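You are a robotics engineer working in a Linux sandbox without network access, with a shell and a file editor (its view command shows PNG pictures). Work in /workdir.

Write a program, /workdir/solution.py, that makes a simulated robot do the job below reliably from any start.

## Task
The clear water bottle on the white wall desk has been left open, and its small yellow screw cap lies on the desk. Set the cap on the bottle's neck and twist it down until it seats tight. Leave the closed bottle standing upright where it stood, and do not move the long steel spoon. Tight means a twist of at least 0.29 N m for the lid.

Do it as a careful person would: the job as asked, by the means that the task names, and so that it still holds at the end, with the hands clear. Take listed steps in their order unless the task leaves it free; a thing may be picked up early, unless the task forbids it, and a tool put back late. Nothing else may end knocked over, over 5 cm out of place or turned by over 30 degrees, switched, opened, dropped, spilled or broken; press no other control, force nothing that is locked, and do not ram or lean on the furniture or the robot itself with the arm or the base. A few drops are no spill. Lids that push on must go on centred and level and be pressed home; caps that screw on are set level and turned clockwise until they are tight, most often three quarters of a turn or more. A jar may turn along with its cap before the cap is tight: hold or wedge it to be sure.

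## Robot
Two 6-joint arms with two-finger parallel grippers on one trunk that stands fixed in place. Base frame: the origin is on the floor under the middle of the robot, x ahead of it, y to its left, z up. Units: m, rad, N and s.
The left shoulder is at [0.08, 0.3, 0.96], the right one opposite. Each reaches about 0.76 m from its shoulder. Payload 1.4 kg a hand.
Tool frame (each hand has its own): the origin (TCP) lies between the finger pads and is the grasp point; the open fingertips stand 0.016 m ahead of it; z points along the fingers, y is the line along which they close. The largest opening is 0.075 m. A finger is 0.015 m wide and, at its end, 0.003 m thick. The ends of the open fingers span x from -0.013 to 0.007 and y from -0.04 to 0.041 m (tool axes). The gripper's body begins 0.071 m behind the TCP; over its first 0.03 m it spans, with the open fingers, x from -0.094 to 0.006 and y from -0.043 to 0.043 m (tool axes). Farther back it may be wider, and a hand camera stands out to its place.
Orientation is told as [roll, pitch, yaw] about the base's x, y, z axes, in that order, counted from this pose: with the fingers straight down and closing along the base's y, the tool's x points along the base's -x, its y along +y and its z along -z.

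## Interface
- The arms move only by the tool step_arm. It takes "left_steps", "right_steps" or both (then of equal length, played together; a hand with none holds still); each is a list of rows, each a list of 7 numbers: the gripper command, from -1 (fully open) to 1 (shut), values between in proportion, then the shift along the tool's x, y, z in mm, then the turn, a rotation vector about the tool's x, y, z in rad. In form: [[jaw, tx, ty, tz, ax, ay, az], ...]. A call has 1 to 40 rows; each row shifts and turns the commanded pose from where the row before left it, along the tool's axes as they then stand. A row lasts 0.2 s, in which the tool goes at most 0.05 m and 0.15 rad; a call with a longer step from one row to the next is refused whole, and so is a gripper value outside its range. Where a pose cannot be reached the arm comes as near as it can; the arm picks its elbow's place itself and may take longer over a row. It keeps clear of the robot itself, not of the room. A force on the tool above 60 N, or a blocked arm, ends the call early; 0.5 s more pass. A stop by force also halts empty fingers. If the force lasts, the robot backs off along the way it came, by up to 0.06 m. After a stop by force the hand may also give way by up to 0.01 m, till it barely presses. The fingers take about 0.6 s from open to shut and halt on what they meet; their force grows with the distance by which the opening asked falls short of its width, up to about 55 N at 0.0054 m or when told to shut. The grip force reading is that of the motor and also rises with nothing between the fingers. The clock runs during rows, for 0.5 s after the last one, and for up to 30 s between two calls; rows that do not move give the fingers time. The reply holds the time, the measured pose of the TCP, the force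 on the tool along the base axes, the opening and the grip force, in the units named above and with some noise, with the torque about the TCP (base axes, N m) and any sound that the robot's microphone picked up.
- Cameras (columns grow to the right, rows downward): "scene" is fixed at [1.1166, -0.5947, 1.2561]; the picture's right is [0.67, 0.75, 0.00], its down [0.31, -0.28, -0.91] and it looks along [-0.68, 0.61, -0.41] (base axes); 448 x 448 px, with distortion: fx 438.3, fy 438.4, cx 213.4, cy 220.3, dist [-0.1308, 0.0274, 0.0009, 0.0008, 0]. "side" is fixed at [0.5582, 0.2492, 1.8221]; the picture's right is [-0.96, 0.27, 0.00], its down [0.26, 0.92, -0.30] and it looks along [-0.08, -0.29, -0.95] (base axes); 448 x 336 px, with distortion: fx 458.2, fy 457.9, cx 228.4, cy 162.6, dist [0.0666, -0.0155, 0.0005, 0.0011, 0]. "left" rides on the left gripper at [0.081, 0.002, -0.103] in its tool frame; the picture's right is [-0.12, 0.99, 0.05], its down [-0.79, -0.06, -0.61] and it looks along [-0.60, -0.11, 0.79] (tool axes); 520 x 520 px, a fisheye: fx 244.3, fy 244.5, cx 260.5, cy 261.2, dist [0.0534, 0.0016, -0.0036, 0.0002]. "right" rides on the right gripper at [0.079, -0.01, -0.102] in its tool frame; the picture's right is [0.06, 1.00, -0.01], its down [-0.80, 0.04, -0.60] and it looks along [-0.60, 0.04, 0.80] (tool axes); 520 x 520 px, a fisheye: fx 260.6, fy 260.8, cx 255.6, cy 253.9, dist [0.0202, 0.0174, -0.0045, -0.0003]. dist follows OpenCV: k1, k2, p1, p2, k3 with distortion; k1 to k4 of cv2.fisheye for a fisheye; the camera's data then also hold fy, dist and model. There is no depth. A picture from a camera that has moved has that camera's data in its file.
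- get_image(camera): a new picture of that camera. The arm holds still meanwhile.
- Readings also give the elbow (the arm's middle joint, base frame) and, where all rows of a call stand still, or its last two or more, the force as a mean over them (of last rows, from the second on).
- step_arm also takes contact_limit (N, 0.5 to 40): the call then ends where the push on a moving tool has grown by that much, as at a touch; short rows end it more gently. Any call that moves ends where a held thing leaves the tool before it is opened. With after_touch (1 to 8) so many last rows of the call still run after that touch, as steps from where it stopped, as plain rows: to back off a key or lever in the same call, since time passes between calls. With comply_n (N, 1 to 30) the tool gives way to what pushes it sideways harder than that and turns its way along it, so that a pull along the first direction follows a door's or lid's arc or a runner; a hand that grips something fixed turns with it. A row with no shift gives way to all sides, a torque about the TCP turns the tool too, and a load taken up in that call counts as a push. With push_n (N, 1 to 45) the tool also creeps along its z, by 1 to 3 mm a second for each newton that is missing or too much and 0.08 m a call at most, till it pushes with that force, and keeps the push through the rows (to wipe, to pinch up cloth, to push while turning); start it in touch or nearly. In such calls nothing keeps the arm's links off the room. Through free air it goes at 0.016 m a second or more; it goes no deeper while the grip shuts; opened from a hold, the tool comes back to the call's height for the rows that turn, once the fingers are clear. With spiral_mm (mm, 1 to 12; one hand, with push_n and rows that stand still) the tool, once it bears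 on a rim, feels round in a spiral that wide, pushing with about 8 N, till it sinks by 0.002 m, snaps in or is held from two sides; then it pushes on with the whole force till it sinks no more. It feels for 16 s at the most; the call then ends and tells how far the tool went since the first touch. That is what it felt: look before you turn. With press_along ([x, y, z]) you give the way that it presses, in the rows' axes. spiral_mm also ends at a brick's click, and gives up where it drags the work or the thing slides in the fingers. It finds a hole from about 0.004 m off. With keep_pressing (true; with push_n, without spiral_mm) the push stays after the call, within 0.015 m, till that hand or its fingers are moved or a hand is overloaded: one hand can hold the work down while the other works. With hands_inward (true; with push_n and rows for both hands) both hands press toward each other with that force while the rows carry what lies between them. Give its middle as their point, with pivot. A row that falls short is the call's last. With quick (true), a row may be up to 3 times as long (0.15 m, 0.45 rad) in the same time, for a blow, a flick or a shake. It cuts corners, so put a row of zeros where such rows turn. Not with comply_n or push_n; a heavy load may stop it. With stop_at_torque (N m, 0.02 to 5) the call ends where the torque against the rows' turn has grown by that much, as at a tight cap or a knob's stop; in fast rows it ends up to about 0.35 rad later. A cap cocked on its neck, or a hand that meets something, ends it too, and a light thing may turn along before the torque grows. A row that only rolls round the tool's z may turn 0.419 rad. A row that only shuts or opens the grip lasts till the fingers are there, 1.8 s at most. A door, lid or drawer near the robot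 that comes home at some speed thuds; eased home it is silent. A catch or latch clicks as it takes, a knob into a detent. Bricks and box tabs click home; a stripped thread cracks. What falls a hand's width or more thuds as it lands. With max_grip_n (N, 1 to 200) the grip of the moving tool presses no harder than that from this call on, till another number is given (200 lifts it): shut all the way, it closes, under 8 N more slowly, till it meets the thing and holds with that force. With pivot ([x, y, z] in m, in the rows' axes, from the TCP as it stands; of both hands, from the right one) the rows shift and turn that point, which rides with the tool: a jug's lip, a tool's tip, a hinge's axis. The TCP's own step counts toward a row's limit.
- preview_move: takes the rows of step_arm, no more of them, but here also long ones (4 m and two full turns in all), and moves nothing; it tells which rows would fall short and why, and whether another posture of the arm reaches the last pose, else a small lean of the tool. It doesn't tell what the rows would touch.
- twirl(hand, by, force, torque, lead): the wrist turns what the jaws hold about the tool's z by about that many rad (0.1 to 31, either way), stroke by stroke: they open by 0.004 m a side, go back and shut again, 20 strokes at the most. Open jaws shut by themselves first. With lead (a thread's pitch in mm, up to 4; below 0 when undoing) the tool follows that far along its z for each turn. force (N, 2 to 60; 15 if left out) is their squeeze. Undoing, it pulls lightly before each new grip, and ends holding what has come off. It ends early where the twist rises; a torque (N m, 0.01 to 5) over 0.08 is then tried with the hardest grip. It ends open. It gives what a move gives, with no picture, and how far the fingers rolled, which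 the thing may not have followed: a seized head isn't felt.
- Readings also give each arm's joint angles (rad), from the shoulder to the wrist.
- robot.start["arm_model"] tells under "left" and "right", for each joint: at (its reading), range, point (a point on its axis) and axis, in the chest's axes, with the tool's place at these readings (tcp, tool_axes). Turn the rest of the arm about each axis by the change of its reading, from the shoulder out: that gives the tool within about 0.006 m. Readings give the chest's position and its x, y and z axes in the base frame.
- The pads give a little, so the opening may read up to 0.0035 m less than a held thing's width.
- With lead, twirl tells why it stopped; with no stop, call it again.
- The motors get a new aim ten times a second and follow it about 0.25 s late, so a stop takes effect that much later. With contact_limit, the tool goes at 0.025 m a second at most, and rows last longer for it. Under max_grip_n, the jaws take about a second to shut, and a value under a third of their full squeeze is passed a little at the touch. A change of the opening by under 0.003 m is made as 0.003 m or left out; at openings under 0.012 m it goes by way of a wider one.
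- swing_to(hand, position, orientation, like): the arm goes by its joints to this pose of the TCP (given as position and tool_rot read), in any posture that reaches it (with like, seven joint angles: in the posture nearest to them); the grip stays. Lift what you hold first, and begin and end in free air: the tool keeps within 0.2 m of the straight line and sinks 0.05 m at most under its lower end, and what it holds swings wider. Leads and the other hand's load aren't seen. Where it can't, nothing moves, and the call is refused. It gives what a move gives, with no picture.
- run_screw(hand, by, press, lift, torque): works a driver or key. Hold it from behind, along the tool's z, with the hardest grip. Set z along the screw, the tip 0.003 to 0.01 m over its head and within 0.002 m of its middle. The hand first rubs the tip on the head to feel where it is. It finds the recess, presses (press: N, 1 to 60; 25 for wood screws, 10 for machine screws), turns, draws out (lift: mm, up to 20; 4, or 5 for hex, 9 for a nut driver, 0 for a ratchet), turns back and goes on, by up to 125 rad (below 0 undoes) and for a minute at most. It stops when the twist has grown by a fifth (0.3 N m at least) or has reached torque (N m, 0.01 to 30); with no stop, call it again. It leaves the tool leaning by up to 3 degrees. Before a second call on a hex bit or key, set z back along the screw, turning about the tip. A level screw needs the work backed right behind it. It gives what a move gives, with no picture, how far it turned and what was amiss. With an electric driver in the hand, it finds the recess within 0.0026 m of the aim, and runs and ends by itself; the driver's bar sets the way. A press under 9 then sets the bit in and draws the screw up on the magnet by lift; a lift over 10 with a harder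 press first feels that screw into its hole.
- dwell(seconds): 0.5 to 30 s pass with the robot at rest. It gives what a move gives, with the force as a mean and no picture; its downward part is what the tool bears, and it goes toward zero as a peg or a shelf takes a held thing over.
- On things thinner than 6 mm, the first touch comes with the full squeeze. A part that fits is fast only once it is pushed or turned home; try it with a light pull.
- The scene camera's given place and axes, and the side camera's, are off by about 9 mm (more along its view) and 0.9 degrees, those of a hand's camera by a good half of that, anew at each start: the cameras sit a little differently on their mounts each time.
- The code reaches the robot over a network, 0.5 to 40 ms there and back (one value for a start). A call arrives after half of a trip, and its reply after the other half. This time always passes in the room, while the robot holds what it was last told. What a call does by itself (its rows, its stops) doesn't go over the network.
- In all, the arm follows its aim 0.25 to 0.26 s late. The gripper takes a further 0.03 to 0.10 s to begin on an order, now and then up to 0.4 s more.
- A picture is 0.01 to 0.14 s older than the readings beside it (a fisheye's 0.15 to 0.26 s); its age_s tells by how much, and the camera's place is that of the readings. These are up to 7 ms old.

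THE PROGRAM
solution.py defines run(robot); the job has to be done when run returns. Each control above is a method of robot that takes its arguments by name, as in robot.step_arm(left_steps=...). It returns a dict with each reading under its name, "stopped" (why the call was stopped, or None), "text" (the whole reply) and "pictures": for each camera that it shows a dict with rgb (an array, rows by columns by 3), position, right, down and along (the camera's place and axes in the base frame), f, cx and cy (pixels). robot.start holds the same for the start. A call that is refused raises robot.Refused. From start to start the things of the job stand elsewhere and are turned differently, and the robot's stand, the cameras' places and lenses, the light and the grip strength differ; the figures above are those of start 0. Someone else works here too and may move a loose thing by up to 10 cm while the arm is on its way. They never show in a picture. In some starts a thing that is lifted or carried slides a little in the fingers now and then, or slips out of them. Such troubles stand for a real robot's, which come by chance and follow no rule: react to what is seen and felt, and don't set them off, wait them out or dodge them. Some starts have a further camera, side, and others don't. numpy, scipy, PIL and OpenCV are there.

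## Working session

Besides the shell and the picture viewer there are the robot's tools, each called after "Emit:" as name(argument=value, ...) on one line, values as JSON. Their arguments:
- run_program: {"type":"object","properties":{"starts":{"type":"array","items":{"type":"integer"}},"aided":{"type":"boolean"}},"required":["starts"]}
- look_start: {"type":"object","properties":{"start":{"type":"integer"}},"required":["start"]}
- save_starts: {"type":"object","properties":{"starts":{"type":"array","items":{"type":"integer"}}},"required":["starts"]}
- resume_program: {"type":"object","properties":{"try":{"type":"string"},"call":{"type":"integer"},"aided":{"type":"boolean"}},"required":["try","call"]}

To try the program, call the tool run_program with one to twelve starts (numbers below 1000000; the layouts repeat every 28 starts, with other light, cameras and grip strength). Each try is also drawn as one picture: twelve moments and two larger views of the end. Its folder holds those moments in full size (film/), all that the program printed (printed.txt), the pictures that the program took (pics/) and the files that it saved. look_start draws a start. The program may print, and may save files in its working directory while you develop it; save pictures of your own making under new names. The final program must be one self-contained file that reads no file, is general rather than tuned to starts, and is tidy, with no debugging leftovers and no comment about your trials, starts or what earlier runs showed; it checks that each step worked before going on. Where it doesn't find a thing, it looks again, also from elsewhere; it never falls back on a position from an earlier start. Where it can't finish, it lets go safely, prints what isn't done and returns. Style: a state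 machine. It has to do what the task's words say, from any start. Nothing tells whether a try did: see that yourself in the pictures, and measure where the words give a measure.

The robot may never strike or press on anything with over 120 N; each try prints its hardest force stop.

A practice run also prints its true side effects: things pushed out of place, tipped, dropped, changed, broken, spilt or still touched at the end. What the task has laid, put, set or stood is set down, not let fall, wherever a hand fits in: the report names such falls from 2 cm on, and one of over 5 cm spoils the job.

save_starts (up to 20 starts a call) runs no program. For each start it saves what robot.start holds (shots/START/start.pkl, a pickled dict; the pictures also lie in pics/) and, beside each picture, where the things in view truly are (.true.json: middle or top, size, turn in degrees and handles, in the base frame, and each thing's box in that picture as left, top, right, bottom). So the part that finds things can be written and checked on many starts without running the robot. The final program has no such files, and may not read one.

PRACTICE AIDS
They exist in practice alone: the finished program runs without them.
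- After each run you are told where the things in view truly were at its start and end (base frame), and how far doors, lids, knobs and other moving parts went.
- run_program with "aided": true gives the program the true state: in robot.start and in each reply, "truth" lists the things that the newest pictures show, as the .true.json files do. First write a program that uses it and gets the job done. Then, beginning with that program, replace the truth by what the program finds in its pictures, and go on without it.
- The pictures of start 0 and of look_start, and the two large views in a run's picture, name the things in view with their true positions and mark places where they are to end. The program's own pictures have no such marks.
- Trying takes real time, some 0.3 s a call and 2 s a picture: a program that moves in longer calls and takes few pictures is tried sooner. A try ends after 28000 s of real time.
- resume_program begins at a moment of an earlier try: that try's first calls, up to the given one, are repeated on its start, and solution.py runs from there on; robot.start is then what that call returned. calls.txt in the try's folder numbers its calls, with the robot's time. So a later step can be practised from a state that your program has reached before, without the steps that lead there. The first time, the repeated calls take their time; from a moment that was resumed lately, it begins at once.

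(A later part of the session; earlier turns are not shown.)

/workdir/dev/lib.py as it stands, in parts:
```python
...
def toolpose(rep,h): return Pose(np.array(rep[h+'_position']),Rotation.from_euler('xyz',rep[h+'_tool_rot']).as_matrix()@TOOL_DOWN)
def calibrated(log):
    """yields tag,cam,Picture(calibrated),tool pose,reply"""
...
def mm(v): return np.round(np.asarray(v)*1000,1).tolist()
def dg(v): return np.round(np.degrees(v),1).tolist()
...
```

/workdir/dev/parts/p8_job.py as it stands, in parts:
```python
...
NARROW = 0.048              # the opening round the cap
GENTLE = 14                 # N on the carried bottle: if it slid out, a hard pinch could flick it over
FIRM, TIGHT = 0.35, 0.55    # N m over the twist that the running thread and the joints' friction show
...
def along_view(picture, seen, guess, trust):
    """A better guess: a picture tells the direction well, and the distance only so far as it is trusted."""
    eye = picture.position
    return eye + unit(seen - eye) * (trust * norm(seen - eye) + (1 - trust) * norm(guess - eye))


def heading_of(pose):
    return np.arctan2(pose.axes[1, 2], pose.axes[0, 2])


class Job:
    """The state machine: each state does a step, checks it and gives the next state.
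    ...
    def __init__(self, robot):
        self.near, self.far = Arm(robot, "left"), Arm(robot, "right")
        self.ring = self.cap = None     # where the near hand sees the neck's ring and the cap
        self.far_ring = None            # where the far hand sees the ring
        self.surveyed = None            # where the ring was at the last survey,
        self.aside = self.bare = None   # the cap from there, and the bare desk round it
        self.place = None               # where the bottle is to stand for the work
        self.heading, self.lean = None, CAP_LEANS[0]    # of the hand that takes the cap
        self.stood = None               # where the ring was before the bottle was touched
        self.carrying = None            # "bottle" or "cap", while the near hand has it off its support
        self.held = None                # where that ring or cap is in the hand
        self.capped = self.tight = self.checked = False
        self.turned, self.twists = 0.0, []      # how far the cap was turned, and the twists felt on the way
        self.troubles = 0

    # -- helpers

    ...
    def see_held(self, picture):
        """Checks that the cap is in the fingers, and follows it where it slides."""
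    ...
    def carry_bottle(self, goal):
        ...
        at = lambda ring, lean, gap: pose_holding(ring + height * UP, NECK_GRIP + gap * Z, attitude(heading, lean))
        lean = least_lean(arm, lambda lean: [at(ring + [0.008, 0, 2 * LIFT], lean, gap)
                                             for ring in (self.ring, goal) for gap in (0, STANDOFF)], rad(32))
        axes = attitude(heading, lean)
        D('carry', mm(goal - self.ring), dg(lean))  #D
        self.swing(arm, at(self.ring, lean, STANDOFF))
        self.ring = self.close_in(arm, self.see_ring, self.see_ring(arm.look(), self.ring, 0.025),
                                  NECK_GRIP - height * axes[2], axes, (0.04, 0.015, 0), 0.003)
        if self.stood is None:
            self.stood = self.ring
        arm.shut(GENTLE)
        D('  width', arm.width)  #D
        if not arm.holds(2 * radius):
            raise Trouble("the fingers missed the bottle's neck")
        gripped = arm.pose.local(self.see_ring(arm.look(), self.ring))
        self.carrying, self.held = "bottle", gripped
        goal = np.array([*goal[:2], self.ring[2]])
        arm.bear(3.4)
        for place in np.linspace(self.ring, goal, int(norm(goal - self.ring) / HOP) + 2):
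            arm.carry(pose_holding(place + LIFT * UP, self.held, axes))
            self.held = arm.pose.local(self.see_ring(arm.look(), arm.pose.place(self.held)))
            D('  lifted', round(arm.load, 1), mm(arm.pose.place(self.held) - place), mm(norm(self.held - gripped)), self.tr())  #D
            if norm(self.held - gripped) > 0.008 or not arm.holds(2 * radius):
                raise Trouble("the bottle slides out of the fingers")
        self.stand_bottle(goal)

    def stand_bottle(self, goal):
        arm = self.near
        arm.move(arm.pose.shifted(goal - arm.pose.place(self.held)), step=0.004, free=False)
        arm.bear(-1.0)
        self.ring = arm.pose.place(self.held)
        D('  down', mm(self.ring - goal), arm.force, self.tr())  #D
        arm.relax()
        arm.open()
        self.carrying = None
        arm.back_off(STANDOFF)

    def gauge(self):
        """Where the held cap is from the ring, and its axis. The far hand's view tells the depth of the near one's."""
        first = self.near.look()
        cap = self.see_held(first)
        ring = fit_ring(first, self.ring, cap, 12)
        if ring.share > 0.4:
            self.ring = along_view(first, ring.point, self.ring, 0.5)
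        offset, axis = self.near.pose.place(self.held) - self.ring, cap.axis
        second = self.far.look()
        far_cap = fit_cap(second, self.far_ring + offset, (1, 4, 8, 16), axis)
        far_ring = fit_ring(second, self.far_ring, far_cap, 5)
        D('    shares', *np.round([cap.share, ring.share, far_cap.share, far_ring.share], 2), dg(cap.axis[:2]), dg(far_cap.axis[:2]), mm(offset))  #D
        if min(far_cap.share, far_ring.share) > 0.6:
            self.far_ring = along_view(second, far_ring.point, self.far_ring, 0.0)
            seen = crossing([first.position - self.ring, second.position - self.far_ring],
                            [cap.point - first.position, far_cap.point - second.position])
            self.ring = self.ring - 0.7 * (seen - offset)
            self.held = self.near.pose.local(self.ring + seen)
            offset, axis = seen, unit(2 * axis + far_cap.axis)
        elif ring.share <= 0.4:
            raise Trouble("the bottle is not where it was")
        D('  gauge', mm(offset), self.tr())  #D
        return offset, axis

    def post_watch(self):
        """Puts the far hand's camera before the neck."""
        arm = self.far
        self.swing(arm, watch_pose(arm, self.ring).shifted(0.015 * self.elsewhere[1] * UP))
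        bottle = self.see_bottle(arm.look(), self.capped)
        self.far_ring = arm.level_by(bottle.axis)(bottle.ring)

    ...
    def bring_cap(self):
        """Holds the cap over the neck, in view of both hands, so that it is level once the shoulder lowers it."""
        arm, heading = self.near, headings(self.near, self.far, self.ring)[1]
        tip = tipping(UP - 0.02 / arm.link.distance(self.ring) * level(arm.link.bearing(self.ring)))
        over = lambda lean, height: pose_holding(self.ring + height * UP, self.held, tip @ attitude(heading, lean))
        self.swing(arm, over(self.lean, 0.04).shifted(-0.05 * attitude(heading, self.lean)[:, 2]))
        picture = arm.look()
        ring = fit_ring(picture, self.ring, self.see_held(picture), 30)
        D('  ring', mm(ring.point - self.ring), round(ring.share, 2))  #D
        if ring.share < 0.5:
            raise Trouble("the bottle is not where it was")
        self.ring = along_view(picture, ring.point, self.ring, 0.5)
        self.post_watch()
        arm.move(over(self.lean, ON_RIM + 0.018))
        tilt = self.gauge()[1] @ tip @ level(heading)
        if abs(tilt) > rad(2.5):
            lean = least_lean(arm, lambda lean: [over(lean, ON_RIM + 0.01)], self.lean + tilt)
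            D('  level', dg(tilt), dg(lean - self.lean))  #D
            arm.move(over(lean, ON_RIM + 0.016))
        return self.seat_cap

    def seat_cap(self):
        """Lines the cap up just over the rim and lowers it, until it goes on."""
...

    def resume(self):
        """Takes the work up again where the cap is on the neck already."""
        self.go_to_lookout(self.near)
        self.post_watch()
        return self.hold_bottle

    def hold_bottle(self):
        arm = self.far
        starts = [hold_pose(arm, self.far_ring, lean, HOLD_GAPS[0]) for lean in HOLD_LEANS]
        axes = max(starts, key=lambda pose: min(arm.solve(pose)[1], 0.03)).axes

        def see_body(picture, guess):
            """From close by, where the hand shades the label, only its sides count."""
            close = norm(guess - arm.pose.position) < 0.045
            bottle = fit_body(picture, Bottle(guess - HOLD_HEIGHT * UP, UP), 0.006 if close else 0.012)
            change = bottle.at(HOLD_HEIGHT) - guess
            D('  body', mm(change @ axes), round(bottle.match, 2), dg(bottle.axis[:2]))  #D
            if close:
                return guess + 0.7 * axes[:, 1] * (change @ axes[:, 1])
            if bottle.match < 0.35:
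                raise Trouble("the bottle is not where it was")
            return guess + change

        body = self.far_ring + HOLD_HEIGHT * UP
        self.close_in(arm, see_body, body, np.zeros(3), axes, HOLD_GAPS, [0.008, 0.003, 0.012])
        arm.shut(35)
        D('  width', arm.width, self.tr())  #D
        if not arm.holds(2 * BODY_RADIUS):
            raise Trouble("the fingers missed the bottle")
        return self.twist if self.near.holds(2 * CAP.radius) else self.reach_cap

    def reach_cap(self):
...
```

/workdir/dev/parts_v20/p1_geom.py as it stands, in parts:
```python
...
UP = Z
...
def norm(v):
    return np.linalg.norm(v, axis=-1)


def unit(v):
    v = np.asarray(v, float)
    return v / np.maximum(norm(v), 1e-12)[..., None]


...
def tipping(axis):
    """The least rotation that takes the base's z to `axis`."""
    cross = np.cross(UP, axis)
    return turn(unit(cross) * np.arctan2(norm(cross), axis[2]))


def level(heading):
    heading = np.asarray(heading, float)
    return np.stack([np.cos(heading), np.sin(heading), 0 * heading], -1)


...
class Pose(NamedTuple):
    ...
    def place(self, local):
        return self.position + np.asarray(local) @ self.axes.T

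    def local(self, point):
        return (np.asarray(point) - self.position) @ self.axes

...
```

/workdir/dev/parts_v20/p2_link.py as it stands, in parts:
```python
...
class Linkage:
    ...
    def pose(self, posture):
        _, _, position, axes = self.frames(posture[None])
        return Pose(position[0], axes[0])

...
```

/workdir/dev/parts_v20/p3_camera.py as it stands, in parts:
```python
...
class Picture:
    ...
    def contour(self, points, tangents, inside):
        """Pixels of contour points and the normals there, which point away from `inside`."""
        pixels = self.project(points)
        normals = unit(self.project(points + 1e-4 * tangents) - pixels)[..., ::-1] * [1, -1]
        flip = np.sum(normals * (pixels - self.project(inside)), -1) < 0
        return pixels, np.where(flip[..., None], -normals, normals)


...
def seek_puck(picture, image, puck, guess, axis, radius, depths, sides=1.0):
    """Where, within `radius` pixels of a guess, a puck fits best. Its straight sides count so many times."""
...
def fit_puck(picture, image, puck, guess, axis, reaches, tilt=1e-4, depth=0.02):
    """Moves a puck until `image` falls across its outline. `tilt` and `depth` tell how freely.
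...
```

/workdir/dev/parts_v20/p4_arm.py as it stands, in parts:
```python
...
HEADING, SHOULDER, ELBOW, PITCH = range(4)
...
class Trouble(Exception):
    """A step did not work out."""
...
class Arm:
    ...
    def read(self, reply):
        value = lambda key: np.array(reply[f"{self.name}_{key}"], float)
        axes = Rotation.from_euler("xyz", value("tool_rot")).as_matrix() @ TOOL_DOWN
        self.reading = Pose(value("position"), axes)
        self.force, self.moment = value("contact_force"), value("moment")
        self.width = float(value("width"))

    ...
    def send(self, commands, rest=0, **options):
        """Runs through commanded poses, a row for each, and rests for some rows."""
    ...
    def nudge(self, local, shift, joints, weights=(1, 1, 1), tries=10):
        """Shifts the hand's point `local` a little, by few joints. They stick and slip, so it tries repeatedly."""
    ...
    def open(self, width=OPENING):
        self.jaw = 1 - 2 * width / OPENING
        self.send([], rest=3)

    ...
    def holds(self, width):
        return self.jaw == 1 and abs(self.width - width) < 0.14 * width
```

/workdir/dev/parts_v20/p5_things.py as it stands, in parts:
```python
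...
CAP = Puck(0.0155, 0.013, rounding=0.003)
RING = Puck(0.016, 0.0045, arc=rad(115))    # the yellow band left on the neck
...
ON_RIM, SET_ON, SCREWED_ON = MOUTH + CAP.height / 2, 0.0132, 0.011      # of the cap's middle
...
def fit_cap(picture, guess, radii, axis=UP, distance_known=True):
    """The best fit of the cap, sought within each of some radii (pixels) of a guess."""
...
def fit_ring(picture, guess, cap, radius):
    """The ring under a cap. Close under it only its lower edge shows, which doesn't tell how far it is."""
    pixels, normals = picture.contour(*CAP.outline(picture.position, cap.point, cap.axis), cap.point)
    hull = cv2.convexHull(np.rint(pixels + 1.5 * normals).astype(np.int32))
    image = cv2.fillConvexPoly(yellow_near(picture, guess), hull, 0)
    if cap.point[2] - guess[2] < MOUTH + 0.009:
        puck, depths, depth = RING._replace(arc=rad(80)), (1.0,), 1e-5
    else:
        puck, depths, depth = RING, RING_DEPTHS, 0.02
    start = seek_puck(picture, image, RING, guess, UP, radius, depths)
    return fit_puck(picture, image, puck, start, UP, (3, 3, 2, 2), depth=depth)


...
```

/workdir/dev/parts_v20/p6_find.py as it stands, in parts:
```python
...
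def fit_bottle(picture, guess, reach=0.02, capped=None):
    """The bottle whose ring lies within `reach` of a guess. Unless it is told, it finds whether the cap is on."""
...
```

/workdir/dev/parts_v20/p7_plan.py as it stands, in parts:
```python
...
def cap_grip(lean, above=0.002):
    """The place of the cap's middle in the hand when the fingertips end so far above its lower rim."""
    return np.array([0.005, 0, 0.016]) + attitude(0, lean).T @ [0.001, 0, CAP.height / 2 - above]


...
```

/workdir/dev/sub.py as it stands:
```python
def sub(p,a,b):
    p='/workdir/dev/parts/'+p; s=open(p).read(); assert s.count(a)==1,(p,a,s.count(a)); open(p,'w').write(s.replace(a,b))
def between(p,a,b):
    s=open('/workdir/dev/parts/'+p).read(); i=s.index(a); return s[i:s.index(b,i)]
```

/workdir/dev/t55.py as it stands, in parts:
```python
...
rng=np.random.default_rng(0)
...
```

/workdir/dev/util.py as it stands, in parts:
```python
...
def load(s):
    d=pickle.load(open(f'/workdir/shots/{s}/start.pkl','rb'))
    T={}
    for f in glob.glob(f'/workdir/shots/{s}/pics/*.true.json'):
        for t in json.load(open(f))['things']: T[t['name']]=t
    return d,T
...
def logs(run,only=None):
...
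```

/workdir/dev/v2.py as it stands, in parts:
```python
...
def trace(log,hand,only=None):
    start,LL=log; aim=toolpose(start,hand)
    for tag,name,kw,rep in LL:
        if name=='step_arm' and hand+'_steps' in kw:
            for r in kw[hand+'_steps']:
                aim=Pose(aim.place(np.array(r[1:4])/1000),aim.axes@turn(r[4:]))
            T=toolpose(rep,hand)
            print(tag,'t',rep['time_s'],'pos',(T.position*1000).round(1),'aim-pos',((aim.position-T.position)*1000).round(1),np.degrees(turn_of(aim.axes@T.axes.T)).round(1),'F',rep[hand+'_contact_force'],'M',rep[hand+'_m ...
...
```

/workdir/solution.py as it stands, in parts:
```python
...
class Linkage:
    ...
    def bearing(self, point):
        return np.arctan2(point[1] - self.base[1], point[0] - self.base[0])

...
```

View /tmp/v90.png

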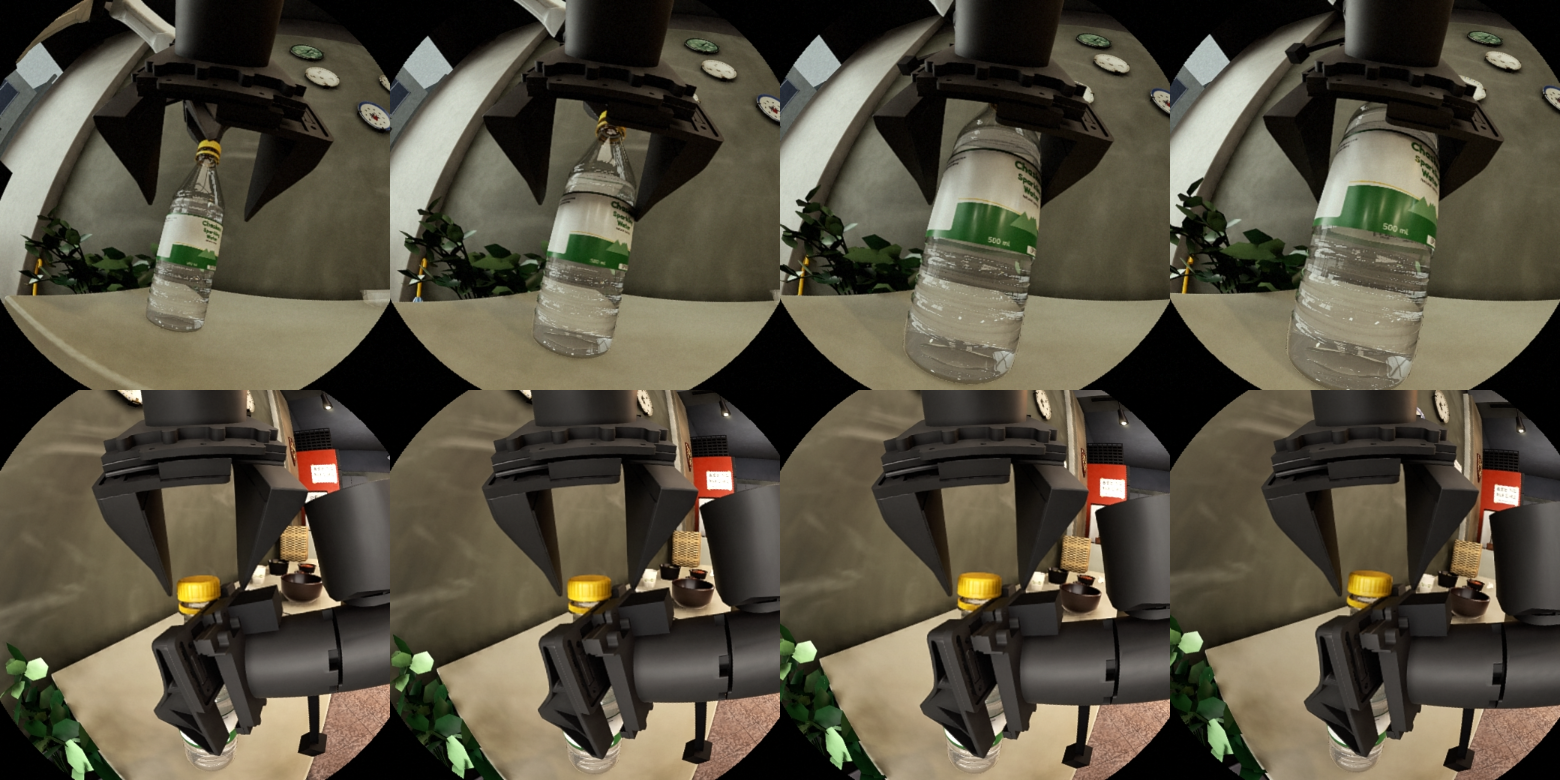

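```bash
cd /workdir && sed -n 1,75p dev/parts/p7_plan.py; cat > dev/t91.py <<'E'
import sys; sys.path.insert(0,'/workdir/dev')
from lib import *
import pickle
for d in ['039_start123','018_start123','035_start545531','039_start84','039_start81','039_start106','035_start101','035_start1423']:
    last=None;prev=None
    for f in sorted(glob.glob(f'/workdir/runs/{d}/part*.pkl')):
        for tag,name,kw,rep in pickle.load(open(f,'rb'))[1]:
            if tag=='hold_bottle' and 'max_grip_n' in kw:
                far='left' if 'left_steps' in kw else 'right'; near='left' if far=='right' else 'right'
                F,N=toolpose(rep,far),toolpose(rep,near)
                ln=lambda P:dg(np.arccos(-P.axes[2,2]))
                print(d,'far lean',ln(F),'head',dg(heading_of(F)),'near lean',ln(N),'head',dg(heading_of(N)),'dz',mm(N.position-F.position))
E
python3 dev/t91.py
```

```text
# ----------------------------------------------------------------- planning

CAP_LEANS = rad([38, 34, 42, 30, 26, 45, 48])
STANDOFF = 0.09                             # where the hand waits before the cap
NECK_GRIP, NECK_HEIGHT = np.array([-0.002, 0, 0.008]), 0.004
HOLD_LEANS, HOLD_HEIGHT, HOLD_GAPS = rad([76, 74, 72, 70]), -0.108, (0.11, 0.06, 0.025, 0)
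WATCH_GAP, WATCH_HEIGHT = 0.24, 0.03        # of the watching camera, from the ring
LIFT, HOP = 0.016, 0.02                     # of the carried bottle
BOTTLE_HEIGHTS = np.linspace(FOOT, 0.015, 15)
BOTTLE_RADII = np.interp(BOTTLE_HEIGHTS, [WATER, -0.01], [BODY_RADIUS + 0.002, RING.radius + 0.002])


def cap_grip(lean, above=0.002):
    """The place of the cap's middle in the hand when the fingertips end so far above its lower rim."""
    return np.array([0.005, 0, 0.016]) + attitude(0, lean).T @ [0.001, 0, CAP.height / 2 - above]


def room_round(ring):
    return Room(ring + BOTTLE_HEIGHTS[:, None] * UP, BOTTLE_RADII, ring[2] + FOOT)


def headings(near, far, ring):
    """The turning hand's headings beside the holding one: at a stroke's start, when it seats, at the end."""
    return np.sort(far.link.bearing(ring) - near.side * rad([58, 88, 112]))[::-1]


def hold_pose(arm, ring, lean, gap):
    return pose_holding(ring + HOLD_HEIGHT * UP, gap * Z, attitude(arm.link.bearing(ring), lean))


def workable(near, far, ring, lean):
    """Whether one hand can hold a bottle that stands here and the other turn its cap."""
    first, middle, last = headings(near, far, ring)
    beyond = ring + 0.006 * level(near.link.bearing(ring))
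    turning = [pose_holding(beyond + height * UP, cap_grip(lean) + gap * Z, attitude(heading, lean))
               for heading, height, gap in ((last, 0.018, 0), (first, 0.018, 0), (middle, 0.04, 0),
                                            (middle, 0.04, 0.05))]
    holding = hold_pose(far, ring, HOLD_LEANS[0], -0.0185), hold_pose(far, ring, HOLD_LEANS[-1], HOLD_GAPS[0])
    return far.reaches(*holding) and near.reaches(*turning)


def watch_pose(arm, ring):
    """The pose in which the hand's camera looks level at the neck and has the label in view, too."""
    bearing, along = arm.link.bearing(ring), arm.camera.axes[:, 2]
    axes = attitude(bearing, rad(98) + np.arctan2(along[0], along[2]))
    return pose_holding(ring - WATCH_GAP * level(bearing) + WATCH_HEIGHT * UP, arm.lens, axes)


def cap_approaches(arm, cap, leans=CAP_LEANS):
    """Headings and leans with which the arm gets to the cap, the handiest first, and the room that they take."""
    for swerve in rad([0, -12, 12, -24, 24, -36, 36, -48, 48]):
        for lean in leans:
            heading = arm.link.bearing(cap) + swerve
            poses = [pose_holding(cap, cap_grip(lean) + gap * Z, attitude(heading, lean))
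                     for gap in np.linspace(0, STANDOFF, 4)]
            camera_clear = poses[0].place(arm.lens)[2] > cap[2] + 0.016
            if camera_clear and arm.reaches(*poses, poses[0].shifted(0.008 * level(arm.link.bearing(cap)))):
                yield heading, lean, arm.balls([arm.solve(pose)[0] for pose in poses])


def free_radius(bare):
    """For each of the CELLS: how far round it the desk is bare."""
    return ndimage.distance_transform_edt(np.pad(ndimage.binary_closing(bare, iterations=2), 1))[1:-1, 1:-1] * CELL


def plan_work(near, far, ring, cap, bare):
    """The nearest place for the bottle that lets the work be done, and the heading and lean for the cap."""
    approaches, free = list(cap_approaches(near, cap)), free_radius(bare)
    offsets = CELLS[::2, ::2][((free > 0.065) & (norm(CELLS) > 0.03))[::2, ::2]]
    for offset in [np.zeros(3), *offsets[np.argsort(norm(offsets))]]:
        way, slack = np.linspace(0, 1, 20)[:, None] * offset, 0.015 * offset.any()
        if slack and ndimage.map_coordinates(free, (way - CELLS[0, 0])[:, :2].T / CELL, order=0).min() < 0.02:
            continue
039_start123 far lean 77.4 head 56.5 near lean 36.7 head -34.7 dz [1.1, -28.4, 121.8]
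039_start123 far lean 81.4 head 58.4 near lean 37.6 head -22.0 dz [-62.0, 26.5, 239.8]
018_start123 far lean 78.3 head 56.0 near lean 37.4 head -36.1 dz [8.2, -7.7, 117.0]
035_start545531 far lean 76.5 head 45.6 near lean 42.1 head -47.6 dz [-4.7, 4.1, 118.5]
039_start84 far lean 80.3 head 50.2 near lean 41.6 head -39.3 dz [-3.4, -8.0, 121.3]
039_start81 far lean 75.3 head 48.5 near lean 34.2 head -44.8 dz [-6.2, 3.7, 145.7]
039_start106 far lean 79.1 head 51.8 near lean 41.4 head -49.6 dz [1.2, -6.5, 113.8]
039_start106 far lean 77.6 head 53.4 near lean 37.8 head -20.0 dz [-127.1, 19.2, 235.8]
035_start101 far lean 78.3 head 54.4 near lean 43.5 head -32.7 dz [-7.7, -4.7, 122.7]
035_start1423 far lean 77.5 head 44.4 near lean 43.6 head -43.7 dz [-7.8, -4.8, 130.9]
```

```bash
cd /workdir && diff -rq dev/parts dev/parts_v20; cmp solution.py dev/final_v20.py && echo "solution is v20"; cat dev/sub.py dev/build.sh; sed -n 20,32p dev/parts/p5_things.py; grep -n "fit_ring" dev/parts/*.py dev/faults.py dev/t7[0-2].py dev/t68.py | cut -c1-170; cat dev/faults.py | cut -c1-200
```

```text
solution is v20
def sub(p,a,b):
    p='/workdir/dev/parts/'+p; s=open(p).read(); assert s.count(a)==1,(p,a,s.count(a)); open(p,'w').write(s.replace(a,b))
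def between(p,a,b):
    s=open('/workdir/dev/parts/'+p).read(); i=s.index(a); return s[i:s.index(b,i)]
#!/bin/bash
cd /workdir/dev
if [ "$1" = final ]; then cat parts/p*.py | grep -v '#D$' > ../solution.py
else cat parts/p*.py logwrap.py faults.py > ../solution.py; fi
python -m py_compile ../solution.py && wc -l ../solution.py
    return np.median(sample(picture.tint, picture.project(middle + np.linspace(0.2, 0.8, 4)[:, None, None] * rim)))


def fit_cap(picture, guess, radii, axis=UP, distance_known=True):
    """The best fit of the cap, sought within each of some radii (pixels) of a guess."""
    depths, depth = ((1.0,), 0.0005) if distance_known else (CAP_DEPTHS, 0.02)
    fits = []
    for radius in radii:
        start = seek_puck(picture, picture.tint, CAP, guess, axis, radius, depths)
        rough = fit_puck(picture, picture.tint, CAP, start, axis, (4, 3), depth=depth)
        fits.append(fit_puck(picture, picture.rgb, CAP, rough.point, axis, (3, 2, 2), tilt=rad(8)))
    return max(fits, key=lambda fit: fit.share)

dev/parts/p5_things.py:55:def fit_ring(picture, guess, cap, radius):
dev/parts/p8_job.py:182:        ring = fit_ring(first, self.ring, cap, 12)
dev/parts/p8_job.py:188:        far_ring = fit_ring(second, self.far_ring, far_cap, 5)
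dev/parts/p8_job.py:327:        ring = fit_ring(picture, self.ring, self.see_held(picture), 30)
dev/t70.py:27:            f=(fit_ring if v else O.fit_ring)(P,g,cap,rr); ring=along_view(P,f.point,g,0)

FAULTS = {}
SHORT = False
def inject(job, robot):
    T = robot.truth()
    faults = FAULTS.get(round(T['water bottle']['yaw']), '') if 'water bottle' in T else ''
    print('faults:', faults) if faults else None
    def once(name, before=None, after=None, nth=1):
        f = getattr(Job, name); n = [0]
        def g(self):
            n[0] += 1
            if before and n[0] == nth: before()
            r = f(self)
            if after and n[0] == nth: after()
            return r
        g.__name__ = name; setattr(Job, name, g)
    if SHORT:
        def pick_cap(self): return None
        Job.pick_cap = pick_cap
        Job.report = lambda self: None
    def boom(): raise Trouble('injected')
    if 'A' in faults:
        def fa(): job.cap = job.cap + np.array([-0.05, -0.05, 0])
        once('pick_cap', fa)
    if 'B' in faults:
        bo = Arm.back_off; n = [0]
        def fb(self, *a, **k):
            if job.carrying == 'cap' and n[0] < 2:
                n[0] += 1; self.move(self.pose.shifted(0.016 * n[0] * UP)); self.open(0.04); self.shut(40)
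            return bo(self, *a, **k)
        Arm.back_off = fb
    if 'C' in faults:
        def fc(): job.ring = job.ring + np.array([-0.04, -0.06, 0])
        once('bring_cap', fc)
    if 'D' in faults:
        w = workable; n2 = [0]
        def fd(*a):
            if job.carrying and not n2[0]:
                n2[0] = 1; return False
            return w(*a)
        globals()['workable'] = fd
    if 'F' in faults:
        def ff(): job.carrying, job.capped = 'cap', False; boom()
        once('seat_cap', after=ff)
    if 'G' in faults:
        def fg(): globals()['find_bottle'] = lambda p: None; job.troubles = 6; boom()
        once('bring_cap', fg)
    if 'H' in faults: once('hold_bottle', after=boom)
    if 'I' in faults:
        def fi(): job.ring = job.ring + np.array([0.0, 0.07, 0])
        once('shift_bottle', fi)
    if 'J' in faults: once('let_go', boom)
    if 'K' in faults:
        def fk():
            arm = job.near; p = arm.pose.place(job.held); a = rad(3 + 5 * faults.count('K'))
            arm.move(arm.pose.turned(-a * level(heading_of(arm.pose) + np.pi / 2), p))
        once('seat_cap', fk)
    if 'R' in faults:
        lo = Job.look_out
        def fr(self, *a):
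            lo(self, *a)
            if self.near.name == 'left': self.near, self.far = self.far, self.near
        Job.look_out = fr
    if 'M' in faults: once('regrip', after=boom, nth=3)
```

```bash
cd /workdir/dev && python3 - <<'E'
from sub import *
sub('p5_things.py',between('p5_things.py','def fit_ring(','    pixels, normals = picture.contour(*CAP'),
'''def fit_ring(picture, guess, cap, radii):
    """The ring under a cap, sought within ever wider radii (pixels) until it is plain to see.

    Close under the cap only its lower edge shows, which doesn't tell how far it is.
    """
''')
sub('p5_things.py','''    start = seek_puck(picture, image, RING, guess, UP, radius, depths)
    return fit_puck(picture, image, puck, start, UP, (3, 3, 2, 2), depth=depth)
''','''    fits = []
    for radius in radii:
        start = seek_puck(picture, image, RING, guess, UP, radius, depths)
        fits.append(fit_puck(picture, image, puck, start, UP, (3, 3, 2, 2), depth=depth))
        if fits[-1].share > 0.6:
            return fits[-1]
    return fits[0]
''')
sub('p8_job.py','''        ring = fit_ring(first, self.ring, cap, 12)
        if ring.share > 0.4:''','''        ring = fit_ring(first, self.ring, cap, (12, 30))
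        if ring.share > 0.5:''')
sub('p8_job.py','elif ring.share <= 0.4:','elif ring.share <= 0.5:')
sub('p8_job.py','far_cap, 5)','far_cap, (5, 20))')
sub('p8_job.py','self.see_held(picture), 30)','self.see_held(picture), [30])')
sub('p8_job.py',between('p8_job.py','''        return self.seat_cap

    def seat_cap''','    def resume('),
'''        if self.stood is None:
            self.stood = self.ring
        self.misses = 0
        return self.line_up

    def line_up(self):
        """Brings the cap in line with the neck, just over the rim."""
        arm, hover = self.near, (ON_RIM + HOVER) * UP
        for _ in range(16):
            offset = self.gauge()[0]
            if offset[2] < ON_RIM + 0.002:
                arm.nudge(self.held, HOVER * UP, [SHOULDER], (0, 0, 0.3))
            elif norm(offset[:2]) > 0.0009 or offset[2] > hover[2] + 0.004:
                arm.nudge(self.held, hover - offset, [HEADING, SHOULDER, PITCH], (1, 1, 0.3))
            else:
                return self.seat_cap
        raise Trouble("the cap does not get in line with the neck")

    def seat_cap(self):
        """Lowers the cap. If it lands on the rim it is lifted again: pressing on would tip the bottle."""
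        arm = self.near
        way = self.ring + (SET_ON - 0.009) * UP - arm.pose.place(self.held)
        arm.nudge(self.held, way, [SHOULDER], (0, 0, 1), tries=1)
        offset = self.gauge()[0]
        if offset[2] < (SET_ON + ON_RIM) / 2 and norm(offset[:2]) < min(0.005, ON_RIM - 0.001 - offset[2]):
            self.carrying, self.capped, self.turned = None, True, 0.0
            return self.hold_bottle
        arm.nudge(self.held, HOVER * UP, [SHOULDER], (0, 0, 0.3))
        self.misses += 1
        if self.misses > 9:
            raise Trouble("the cap does not go onto the neck")
        return self.line_up

'''))
sub('p8_job.py','''GENTLE = 14 ''','''HOVER = 0.005               # of the cap over the rim, while it is lined up
GENTLE = 14 ''')
sub('p8_job.py','''        self.troubles = 0

    # -- helpers''','''        self.misses = 0                 # how often the cap has landed on the rim
        self.troubles = 0

    # -- helpers''')
sub('p8_job.py','''        return self.twist if self.near.holds(2 * CAP.radius) else self.reach_cap
''','''        if not self.near.holds(2 * CAP.radius):
            return self.reach_cap
        ring = self.near.pose.local(self.ring)      # the grip may have drawn the bottle and the near hand along
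        self.near.send([], rest=1)
        self.ring = self.near.pose.place(ring)
        return self.twist
''')
E
sed -i "s/once('seat_cap', fk)/once('line_up', fk)/" faults.py; ./build.sh; cat t70.py
```

```text
1581 ../solution.py
import os; os.environ['OMP_NUM_THREADS']=os.environ['OPENBLAS_NUM_THREADS']='1'
from lib import *
import lib, re, final_v19 as O
from multiprocessing import Pool
cv2.setNumThreads(1)
J=sorted((int(d.split('/')[-1][:3]),int(d.split('_start')[1])) for d in glob.glob('/workdir/runs/0*_start*') if os.path.exists(d+'/part0000.pkl') and d.split('/')[-1][1:3] in ('16','17','18','28','34'))
yn=lib.yellow_near
V=[lambda P,g:P.yellow.copy(),lambda P,g:P.yellow+0.6*np.maximum(P.grey-cv2.medianBlur(P.grey.astype(np.uint8),31)-30,0),yn]
def one(j):
    run,s=j; near='right' if s%28==24 else 'left'; fr=None; R=[]
    T_=[np.array(eval(m))/1000 for m in re.findall(r'gauge.*lid(\[.*?\])',open(f'/workdir/runs/{run:03d}_start{s}/trace.txt').read())]; k=0
    for n,(tag,c,P,T,rep) in enumerate(calibrated(logs(run,s)[s])):
        if tag not in('bring_cap','seat_cap') or k>=len(T_): continue
        lib.yellow_near=yn
        if c==near:
            lean=np.arccos(-T.axes[2,2]); cap=fit_cap(P,T.place(cap_grip(lean)),(6,16))
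            if fr is None: continue
            g=cap.point-T_[k]; rr=12; true=T_[k]
        else:
            if fr is None:
                b=fit_bottle(P,P.position+0.24*unit(P.axes[:,2]*[1,1,0])-0.02*UP,0.05,False); rot=tipping(b.axis).T; fr=P.position+rot@(b.ring-P.position); continue
            P.axes=rot@P.axes; true=T_[k]; k+=1
            cap=fit_cap(P,fr+true,(1,4,8,16)); g=fr; rr=5
        ray=unit(g-P.position); side=unit(np.cross(ray,UP)); up=np.cross(side,ray); row=[]
        for v in [None,*V]:
            if v: lib.yellow_near=v
            f=(fit_ring if v else O.fit_ring)(P,g,cap,rr); ring=along_view(P,f.point,g,0)
            e=along_view(P,cap.point,ring+true,0)-ring-true
            row.append([1000*e@side*(1 if near=='left' else -1),1000*e@up,f.share,c==near,1000*true[2],run,s])
        R.append(row)
    return R
if __name__=='__main__':
    R=np.array(sum(Pool(2).map(one,J),[]),float); pickle.dump(R,open('t70.pkl','wb'))
    for near in (1,0):
      for hi in (1,0):
        r=R[(R[:,0,3]==near)&((R[:,0,4]>17)==hi)]; print('near',near,'high',hi,len(r))
        for v in range(4):
            p=lambda c,q,d=1:np.percentile(r[:,v,c],q).round(d)
            print('  ',v,'side',p(0,[0,5,50,95,100]),r[:,v,0].std().round(2),'up',p(1,[0,5,50,95,100]),'share',p(2,[0,2,10,50],2))  File "<stdin>", line 61
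    '''))
        ^
SyntaxError: unmatched ')'
```

```bash
cd /workdir/dev && diff -rq parts parts_v20; python3 - <<'E'
from sub import *
sub('p5_things.py',between('p5_things.py','def fit_ring(','    pixels, normals = picture.contour(*CAP'),
'''def fit_ring(picture, guess, cap, radii):
    """The ring under a cap, sought within ever wider radii (pixels) until it is plain to see.

    Close under the cap only its lower edge shows, which doesn't tell how far it is.
    """
''')
sub('p5_things.py','''    start = seek_puck(picture, image, RING, guess, UP, radius, depths)
    return fit_puck(picture, image, puck, start, UP, (3, 3, 2, 2), depth=depth)
''','''    fits = []
    for radius in radii:
        start = seek_puck(picture, image, RING, guess, UP, radius, depths)
        fits.append(fit_puck(picture, image, puck, start, UP, (3, 3, 2, 2), depth=depth))
        if fits[-1].share > 0.6:
            return fits[-1]
    return fits[0]
''')
sub('p8_job.py','''        ring = fit_ring(first, self.ring, cap, 12)
        if ring.share > 0.4:''','''        ring = fit_ring(first, self.ring, cap, (12, 30))
        if ring.share > 0.5:''')
sub('p8_job.py','elif ring.share <= 0.4:','elif ring.share <= 0.5:')
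sub('p8_job.py','far_cap, 5)','far_cap, (5, 20))')
sub('p8_job.py','self.see_held(picture), 30)','self.see_held(picture), [30])')
old=between('p8_job.py','        return self.seat_cap\n\n    def seat_cap','    def resume(')
sub('p8_job.py',old,
'''        if self.stood is None:
            self.stood = self.ring
        self.misses = 0
        return self.line_up

    def line_up(self):
        """Brings the cap in line with the neck, just over the rim."""
        arm, hover = self.near, (ON_RIM + HOVER) * UP
        for _ in range(16):
            offset = self.gauge()[0]
            if offset[2] < ON_RIM + 0.002:
                arm.nudge(self.held, HOVER * UP, [SHOULDER], (0, 0, 0.3))
            elif norm(offset[:2]) > 0.0009 or offset[2] > hover[2] + 0.004:
                arm.nudge(self.held, hover - offset, [HEADING, SHOULDER, PITCH], (1, 1, 0.3))
            else:
                return self.seat_cap
        raise Trouble("the cap does not get in line with the neck")

    def seat_cap(self):
        """Lowers the cap. If it lands on the rim it is lifted again: pressing on would tip the bottle."""
        arm = self.near
        way = self.ring + (SET_ON - 0.009) * UP - arm.pose.place(self.held)
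        arm.nudge(self.held, way, [SHOULDER], (0, 0, 1), tries=1)
        offset = self.gauge()[0]
        if offset[2] < (SET_ON + ON_RIM) / 2 and norm(offset[:2]) < min(0.005, ON_RIM - 0.001 - offset[2]):
            self.carrying, self.capped, self.turned = None, True, 0.0
            return self.hold_bottle
        arm.nudge(self.held, HOVER * UP, [SHOULDER], (0, 0, 0.3))
        self.misses += 1
        if self.misses > 9:
            raise Trouble("the cap does not go onto the neck")
        return self.line_up

''')
sub('p8_job.py','''GENTLE = 14 ''','''HOVER = 0.005               # of the cap over the rim, while it is lined up
GENTLE = 14 ''')
sub('p8_job.py','''        self.troubles = 0

    # -- helpers''','''        self.misses = 0                 # how often the cap has landed on the rim
        self.troubles = 0

    # -- helpers''')
sub('p8_job.py','''        return self.twist if self.near.holds(2 * CAP.radius) else self.reach_cap
''','''        if not self.near.holds(2 * CAP.radius):
            return self.reach_cap
        ring = self.near.pose.local(self.ring)      # the grip may have drawn the bottle and the near hand along
        self.near.send([], rest=1)
        self.ring = self.near.pose.place(ring)
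        return self.twist
''')
E
./build.sh; cat > t92.py <<'E'
"""wider ring search: from displaced guesses, is a ring that counts as found the right one?"""
import os; os.environ['OMP_NUM_THREADS']=os.environ['OPENBLAS_NUM_THREADS']='1'
from lib import *
import re
from multiprocessing import Pool
cv2.setNumThreads(1)
J=sorted((int(d.split('/')[-1][:3]),int(d.split('_start')[1])) for d in glob.glob('/workdir/runs/0*_start*') if os.path.exists(d+'/part0000.pkl') and d.split('/')[-1][1:3] in ('17','28','34','35'))
def one(j):
    run,s=j; near='right' if s%28==24 else 'left'; fr=None; R=[]; rng=np.random.default_rng(s)
    T_=[np.array(eval(m))/1000 for m in re.findall(r'gauge.*lid(\[.*?\])',open(f'/workdir/runs/{run:03d}_start{s}/trace.txt').read())]; k=0
    for n,(tag,c,P,T,rep) in enumerate(calibrated(logs(run,s)[s])):
        if tag not in('bring_cap','seat_cap') or k>=len(T_): continue
        if c==near:
            lean=np.arccos(-T.axes[2,2]); cap=fit_cap(P,T.place(cap_grip(lean)),(6,16))
            if fr is None: continue
            g=cap.point-T_[k]; rr=(12,30)
        else:
            if fr is None:
                b=fit_bottle(P,P.position+0.24*unit(P.axes[:,2]*[1,1,0])-0.02*UP,0.05,False); rot=tipping(b.axis).T; fr=P.position+rot@(b.ring-P.position); continue
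            P.axes=rot@P.axes; cap=fit_cap(P,fr+T_[k],(1,4,8,16)); k+=1; g=fr; rr=(5,20)
        ref=fit_ring(P,g,cap,rr[:1])
        if ref.share<0.6: continue
        g=along_view(P,ref.point,g,0)
        for d in (0.005,0.010,0.015,0.03,0.06):
            gg=g+d*level(rng.uniform(0,6.28)); row=[c==near,d]
            for r in (rr[:1],rr):
                f=fit_ring(P,gg,cap,r); row+=[f.share,1000*norm(along_view(P,f.point,g,0)-g)]
            R.append(row)
    return R
if __name__=='__main__':
    R=np.array(sum(Pool(2).map(one,J),[]),float)
    for near,th in ((1,.5),(0,.6)):
      for d in np.unique(R[:,1]):
        r=R[(R[:,0]==near)&(R[:,1]==d)]
        print('near',near,d,len(r),*['%s right %.2f wrong %.2f'%(n,((r[:,c]>th)&(r[:,c+1]<1.5)).mean(),((r[:,c]>th)&(r[:,c+1]>=1.5)).mean()) for n,c in(('narrow',2),('| wide',4))])
E
time python3 t92.py
```

```text
1608 ../solution.py
near 1 0.005 197 narrow right 1.00 wrong 0.00 | wide right 1.00 wrong 0.00
near 1 0.01 197 narrow right 0.96 wrong 0.02 | wide right 0.98 wrong 0.02
near 1 0.015 197 narrow right 0.68 wrong 0.07 | wide right 0.91 wrong 0.07
near 1 0.03 197 narrow right 0.02 wrong 0.04 | wide right 0.40 wrong 0.11
near 1 0.06 197 narrow right 0.00 wrong 0.02 | wide right 0.02 wrong 0.06
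near 0 0.005 201 narrow right 1.00 wrong 0.00 | wide right 1.00 wrong 0.00
near 0 0.01 201 narrow right 0.88 wrong 0.10 | wide right 0.90 wrong 0.10
near 0 0.015 201 narrow right 0.55 wrong 0.29 | wide right 0.71 wrong 0.29
near 0 0.03 201 narrow right 0.13 wrong 0.20 | wide right 0.44 wrong 0.39
near 0 0.06 201 narrow right 0.04 wrong 0.06 | wide right 0.15 wrong 0.20
real	1m56.958s
user	3m15.720s
sys	0m5.551s
```

```bash
cd /workdir/dev && python3 - <<'E'
from sub import *
sub('p5_things.py','if fits[-1].share > 0.6:','if fits[-1].share > 0.75:')
import pickle,numpy as np
rows=pickle.load(open('/tmp/rows.pkl','rb'))
r=[x for x in rows if int(x[0][:3]) in (16,17,18,20,22,28,34,35)]
S=np.array([x[2] for x in r]); print(len(r),np.sort(S[:,1])[:12])
r=[x for x in rows if x[7] and int(x[0][:3])!=21]
z=np.array([[x[4][2],np.hypot(*x[4][:2]),x[6][2],x[5]] for x in r]); z=z[z[:,3]<5]
ok=(z[:,0]<16.35)&(z[:,1]<np.minimum(5,18.5-z[:,0])); on=z[:,2]<17
print('on&ok',(on&ok).sum(),'on&not',z[on&~ok].round(1).tolist(),'off&ok',z[~on&ok].round(1).tolist(),'off&not',(~on&~ok).sum())
E
python3 t92.py
```

```text
373 [0.53 0.71 0.71 0.77 0.77 0.78 0.78 0.79 0.79 0.79 0.79 0.81]
on&ok 114 on&not [] off&ok [] off&not 99
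near 1 0.005 197 narrow right 1.00 wrong 0.00 | wide right 1.00 wrong 0.00
near 1 0.01 197 narrow right 0.96 wrong 0.02 | wide right 0.98 wrong 0.01
near 1 0.015 197 narrow right 0.68 wrong 0.07 | wide right 0.89 wrong 0.05
near 1 0.03 197 narrow right 0.02 wrong 0.04 | wide right 0.39 wrong 0.01
near 1 0.06 197 narrow right 0.00 wrong 0.02 | wide right 0.02 wrong 0.02
near 0 0.005 201 narrow right 1.00 wrong 0.00 | wide right 1.00 wrong 0.00
near 0 0.01 201 narrow right 0.88 wrong 0.10 | wide right 0.93 wrong 0.07
near 0 0.015 201 narrow right 0.55 wrong 0.29 | wide right 0.82 wrong 0.17
near 0 0.03 201 narrow right 0.13 wrong 0.20 | wide right 0.45 wrong 0.25
near 0 0.06 201 narrow right 0.04 wrong 0.06 | wide right 0.14 wrong 0.15
```

```bash
cd /workdir/dev && python3 - <<'E'
from sub import *
sub('p8_job.py','''        if min(far_cap.share, far_ring.share) > 0.6:
''','''        watched = min(far_cap.share, far_ring.share) > 0.6
        if ring.share <= (0.35 if watched else 0.5):
            raise Trouble("the bottle is not where it was")
        if watched:
''')
sub('p8_job.py','''        elif ring.share <= 0.5:
            raise Trouble("the bottle is not where it was")
''','')
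print(between('p8_job.py','    def gauge','    def post_watch'))
E
cat > exp_rim.py <<'E'

_line_up = Job.line_up
def line_up(self):
    """Stress test: the first five lowerings are made 2 mm off, so that they land on the rim."""
    state = _line_up(self)
    if self.forced < 5:
        self.forced += 1
        self.near.nudge(self.held, 0.0022 * level(self.near.link.bearing(self.ring) + 1.257 * self.forced), [HEADING, SHOULDER, PITCH], (1, 1, 0.3))
        self.gauge()
    return state
Job.forced, Job.line_up = 0, line_up
E
./build.sh; cat exp_rim.py >> ../solution.py
```

```text
    def gauge(self):
        """Where the held cap is from the ring, and its axis. The far hand's view tells the depth of the near one's."""
        first = self.near.look()
        cap = self.see_held(first)
        ring = fit_ring(first, self.ring, cap, (12, 30))
        if ring.share > 0.5:
            self.ring = along_view(first, ring.point, self.ring, 0.5)
        offset, axis = self.near.pose.place(self.held) - self.ring, cap.axis
        second = self.far.look()
        far_cap = fit_cap(second, self.far_ring + offset, (1, 4, 8, 16), axis)
        far_ring = fit_ring(second, self.far_ring, far_cap, (5, 20))
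        D('    shares', *np.round([cap.share, ring.share, far_cap.share, far_ring.share], 2), dg(cap.axis[:2]), dg(far_cap.axis[:2]), mm(offset))  #D
        watched = min(far_cap.share, far_ring.share) > 0.6
        if ring.share <= (0.35 if watched else 0.5):
            raise Trouble("the bottle is not where it was")
        if watched:
            self.far_ring = along_view(second, far_ring.point, self.far_ring, 0.0)
            seen = crossing([first.position - self.ring, second.position - self.far_ring],
                            [cap.point - first.position, far_cap.point - second.position])
            self.ring = self.ring - 0.7 * (seen - offset)
            self.held = self.near.pose.local(self.ring + seen)
            offset, axis = seen, unit(2 * axis + far_cap.axis)
        D('  gauge', mm(offset), self.tr())  #D
        return offset, axis


1609 ../solution.py
```

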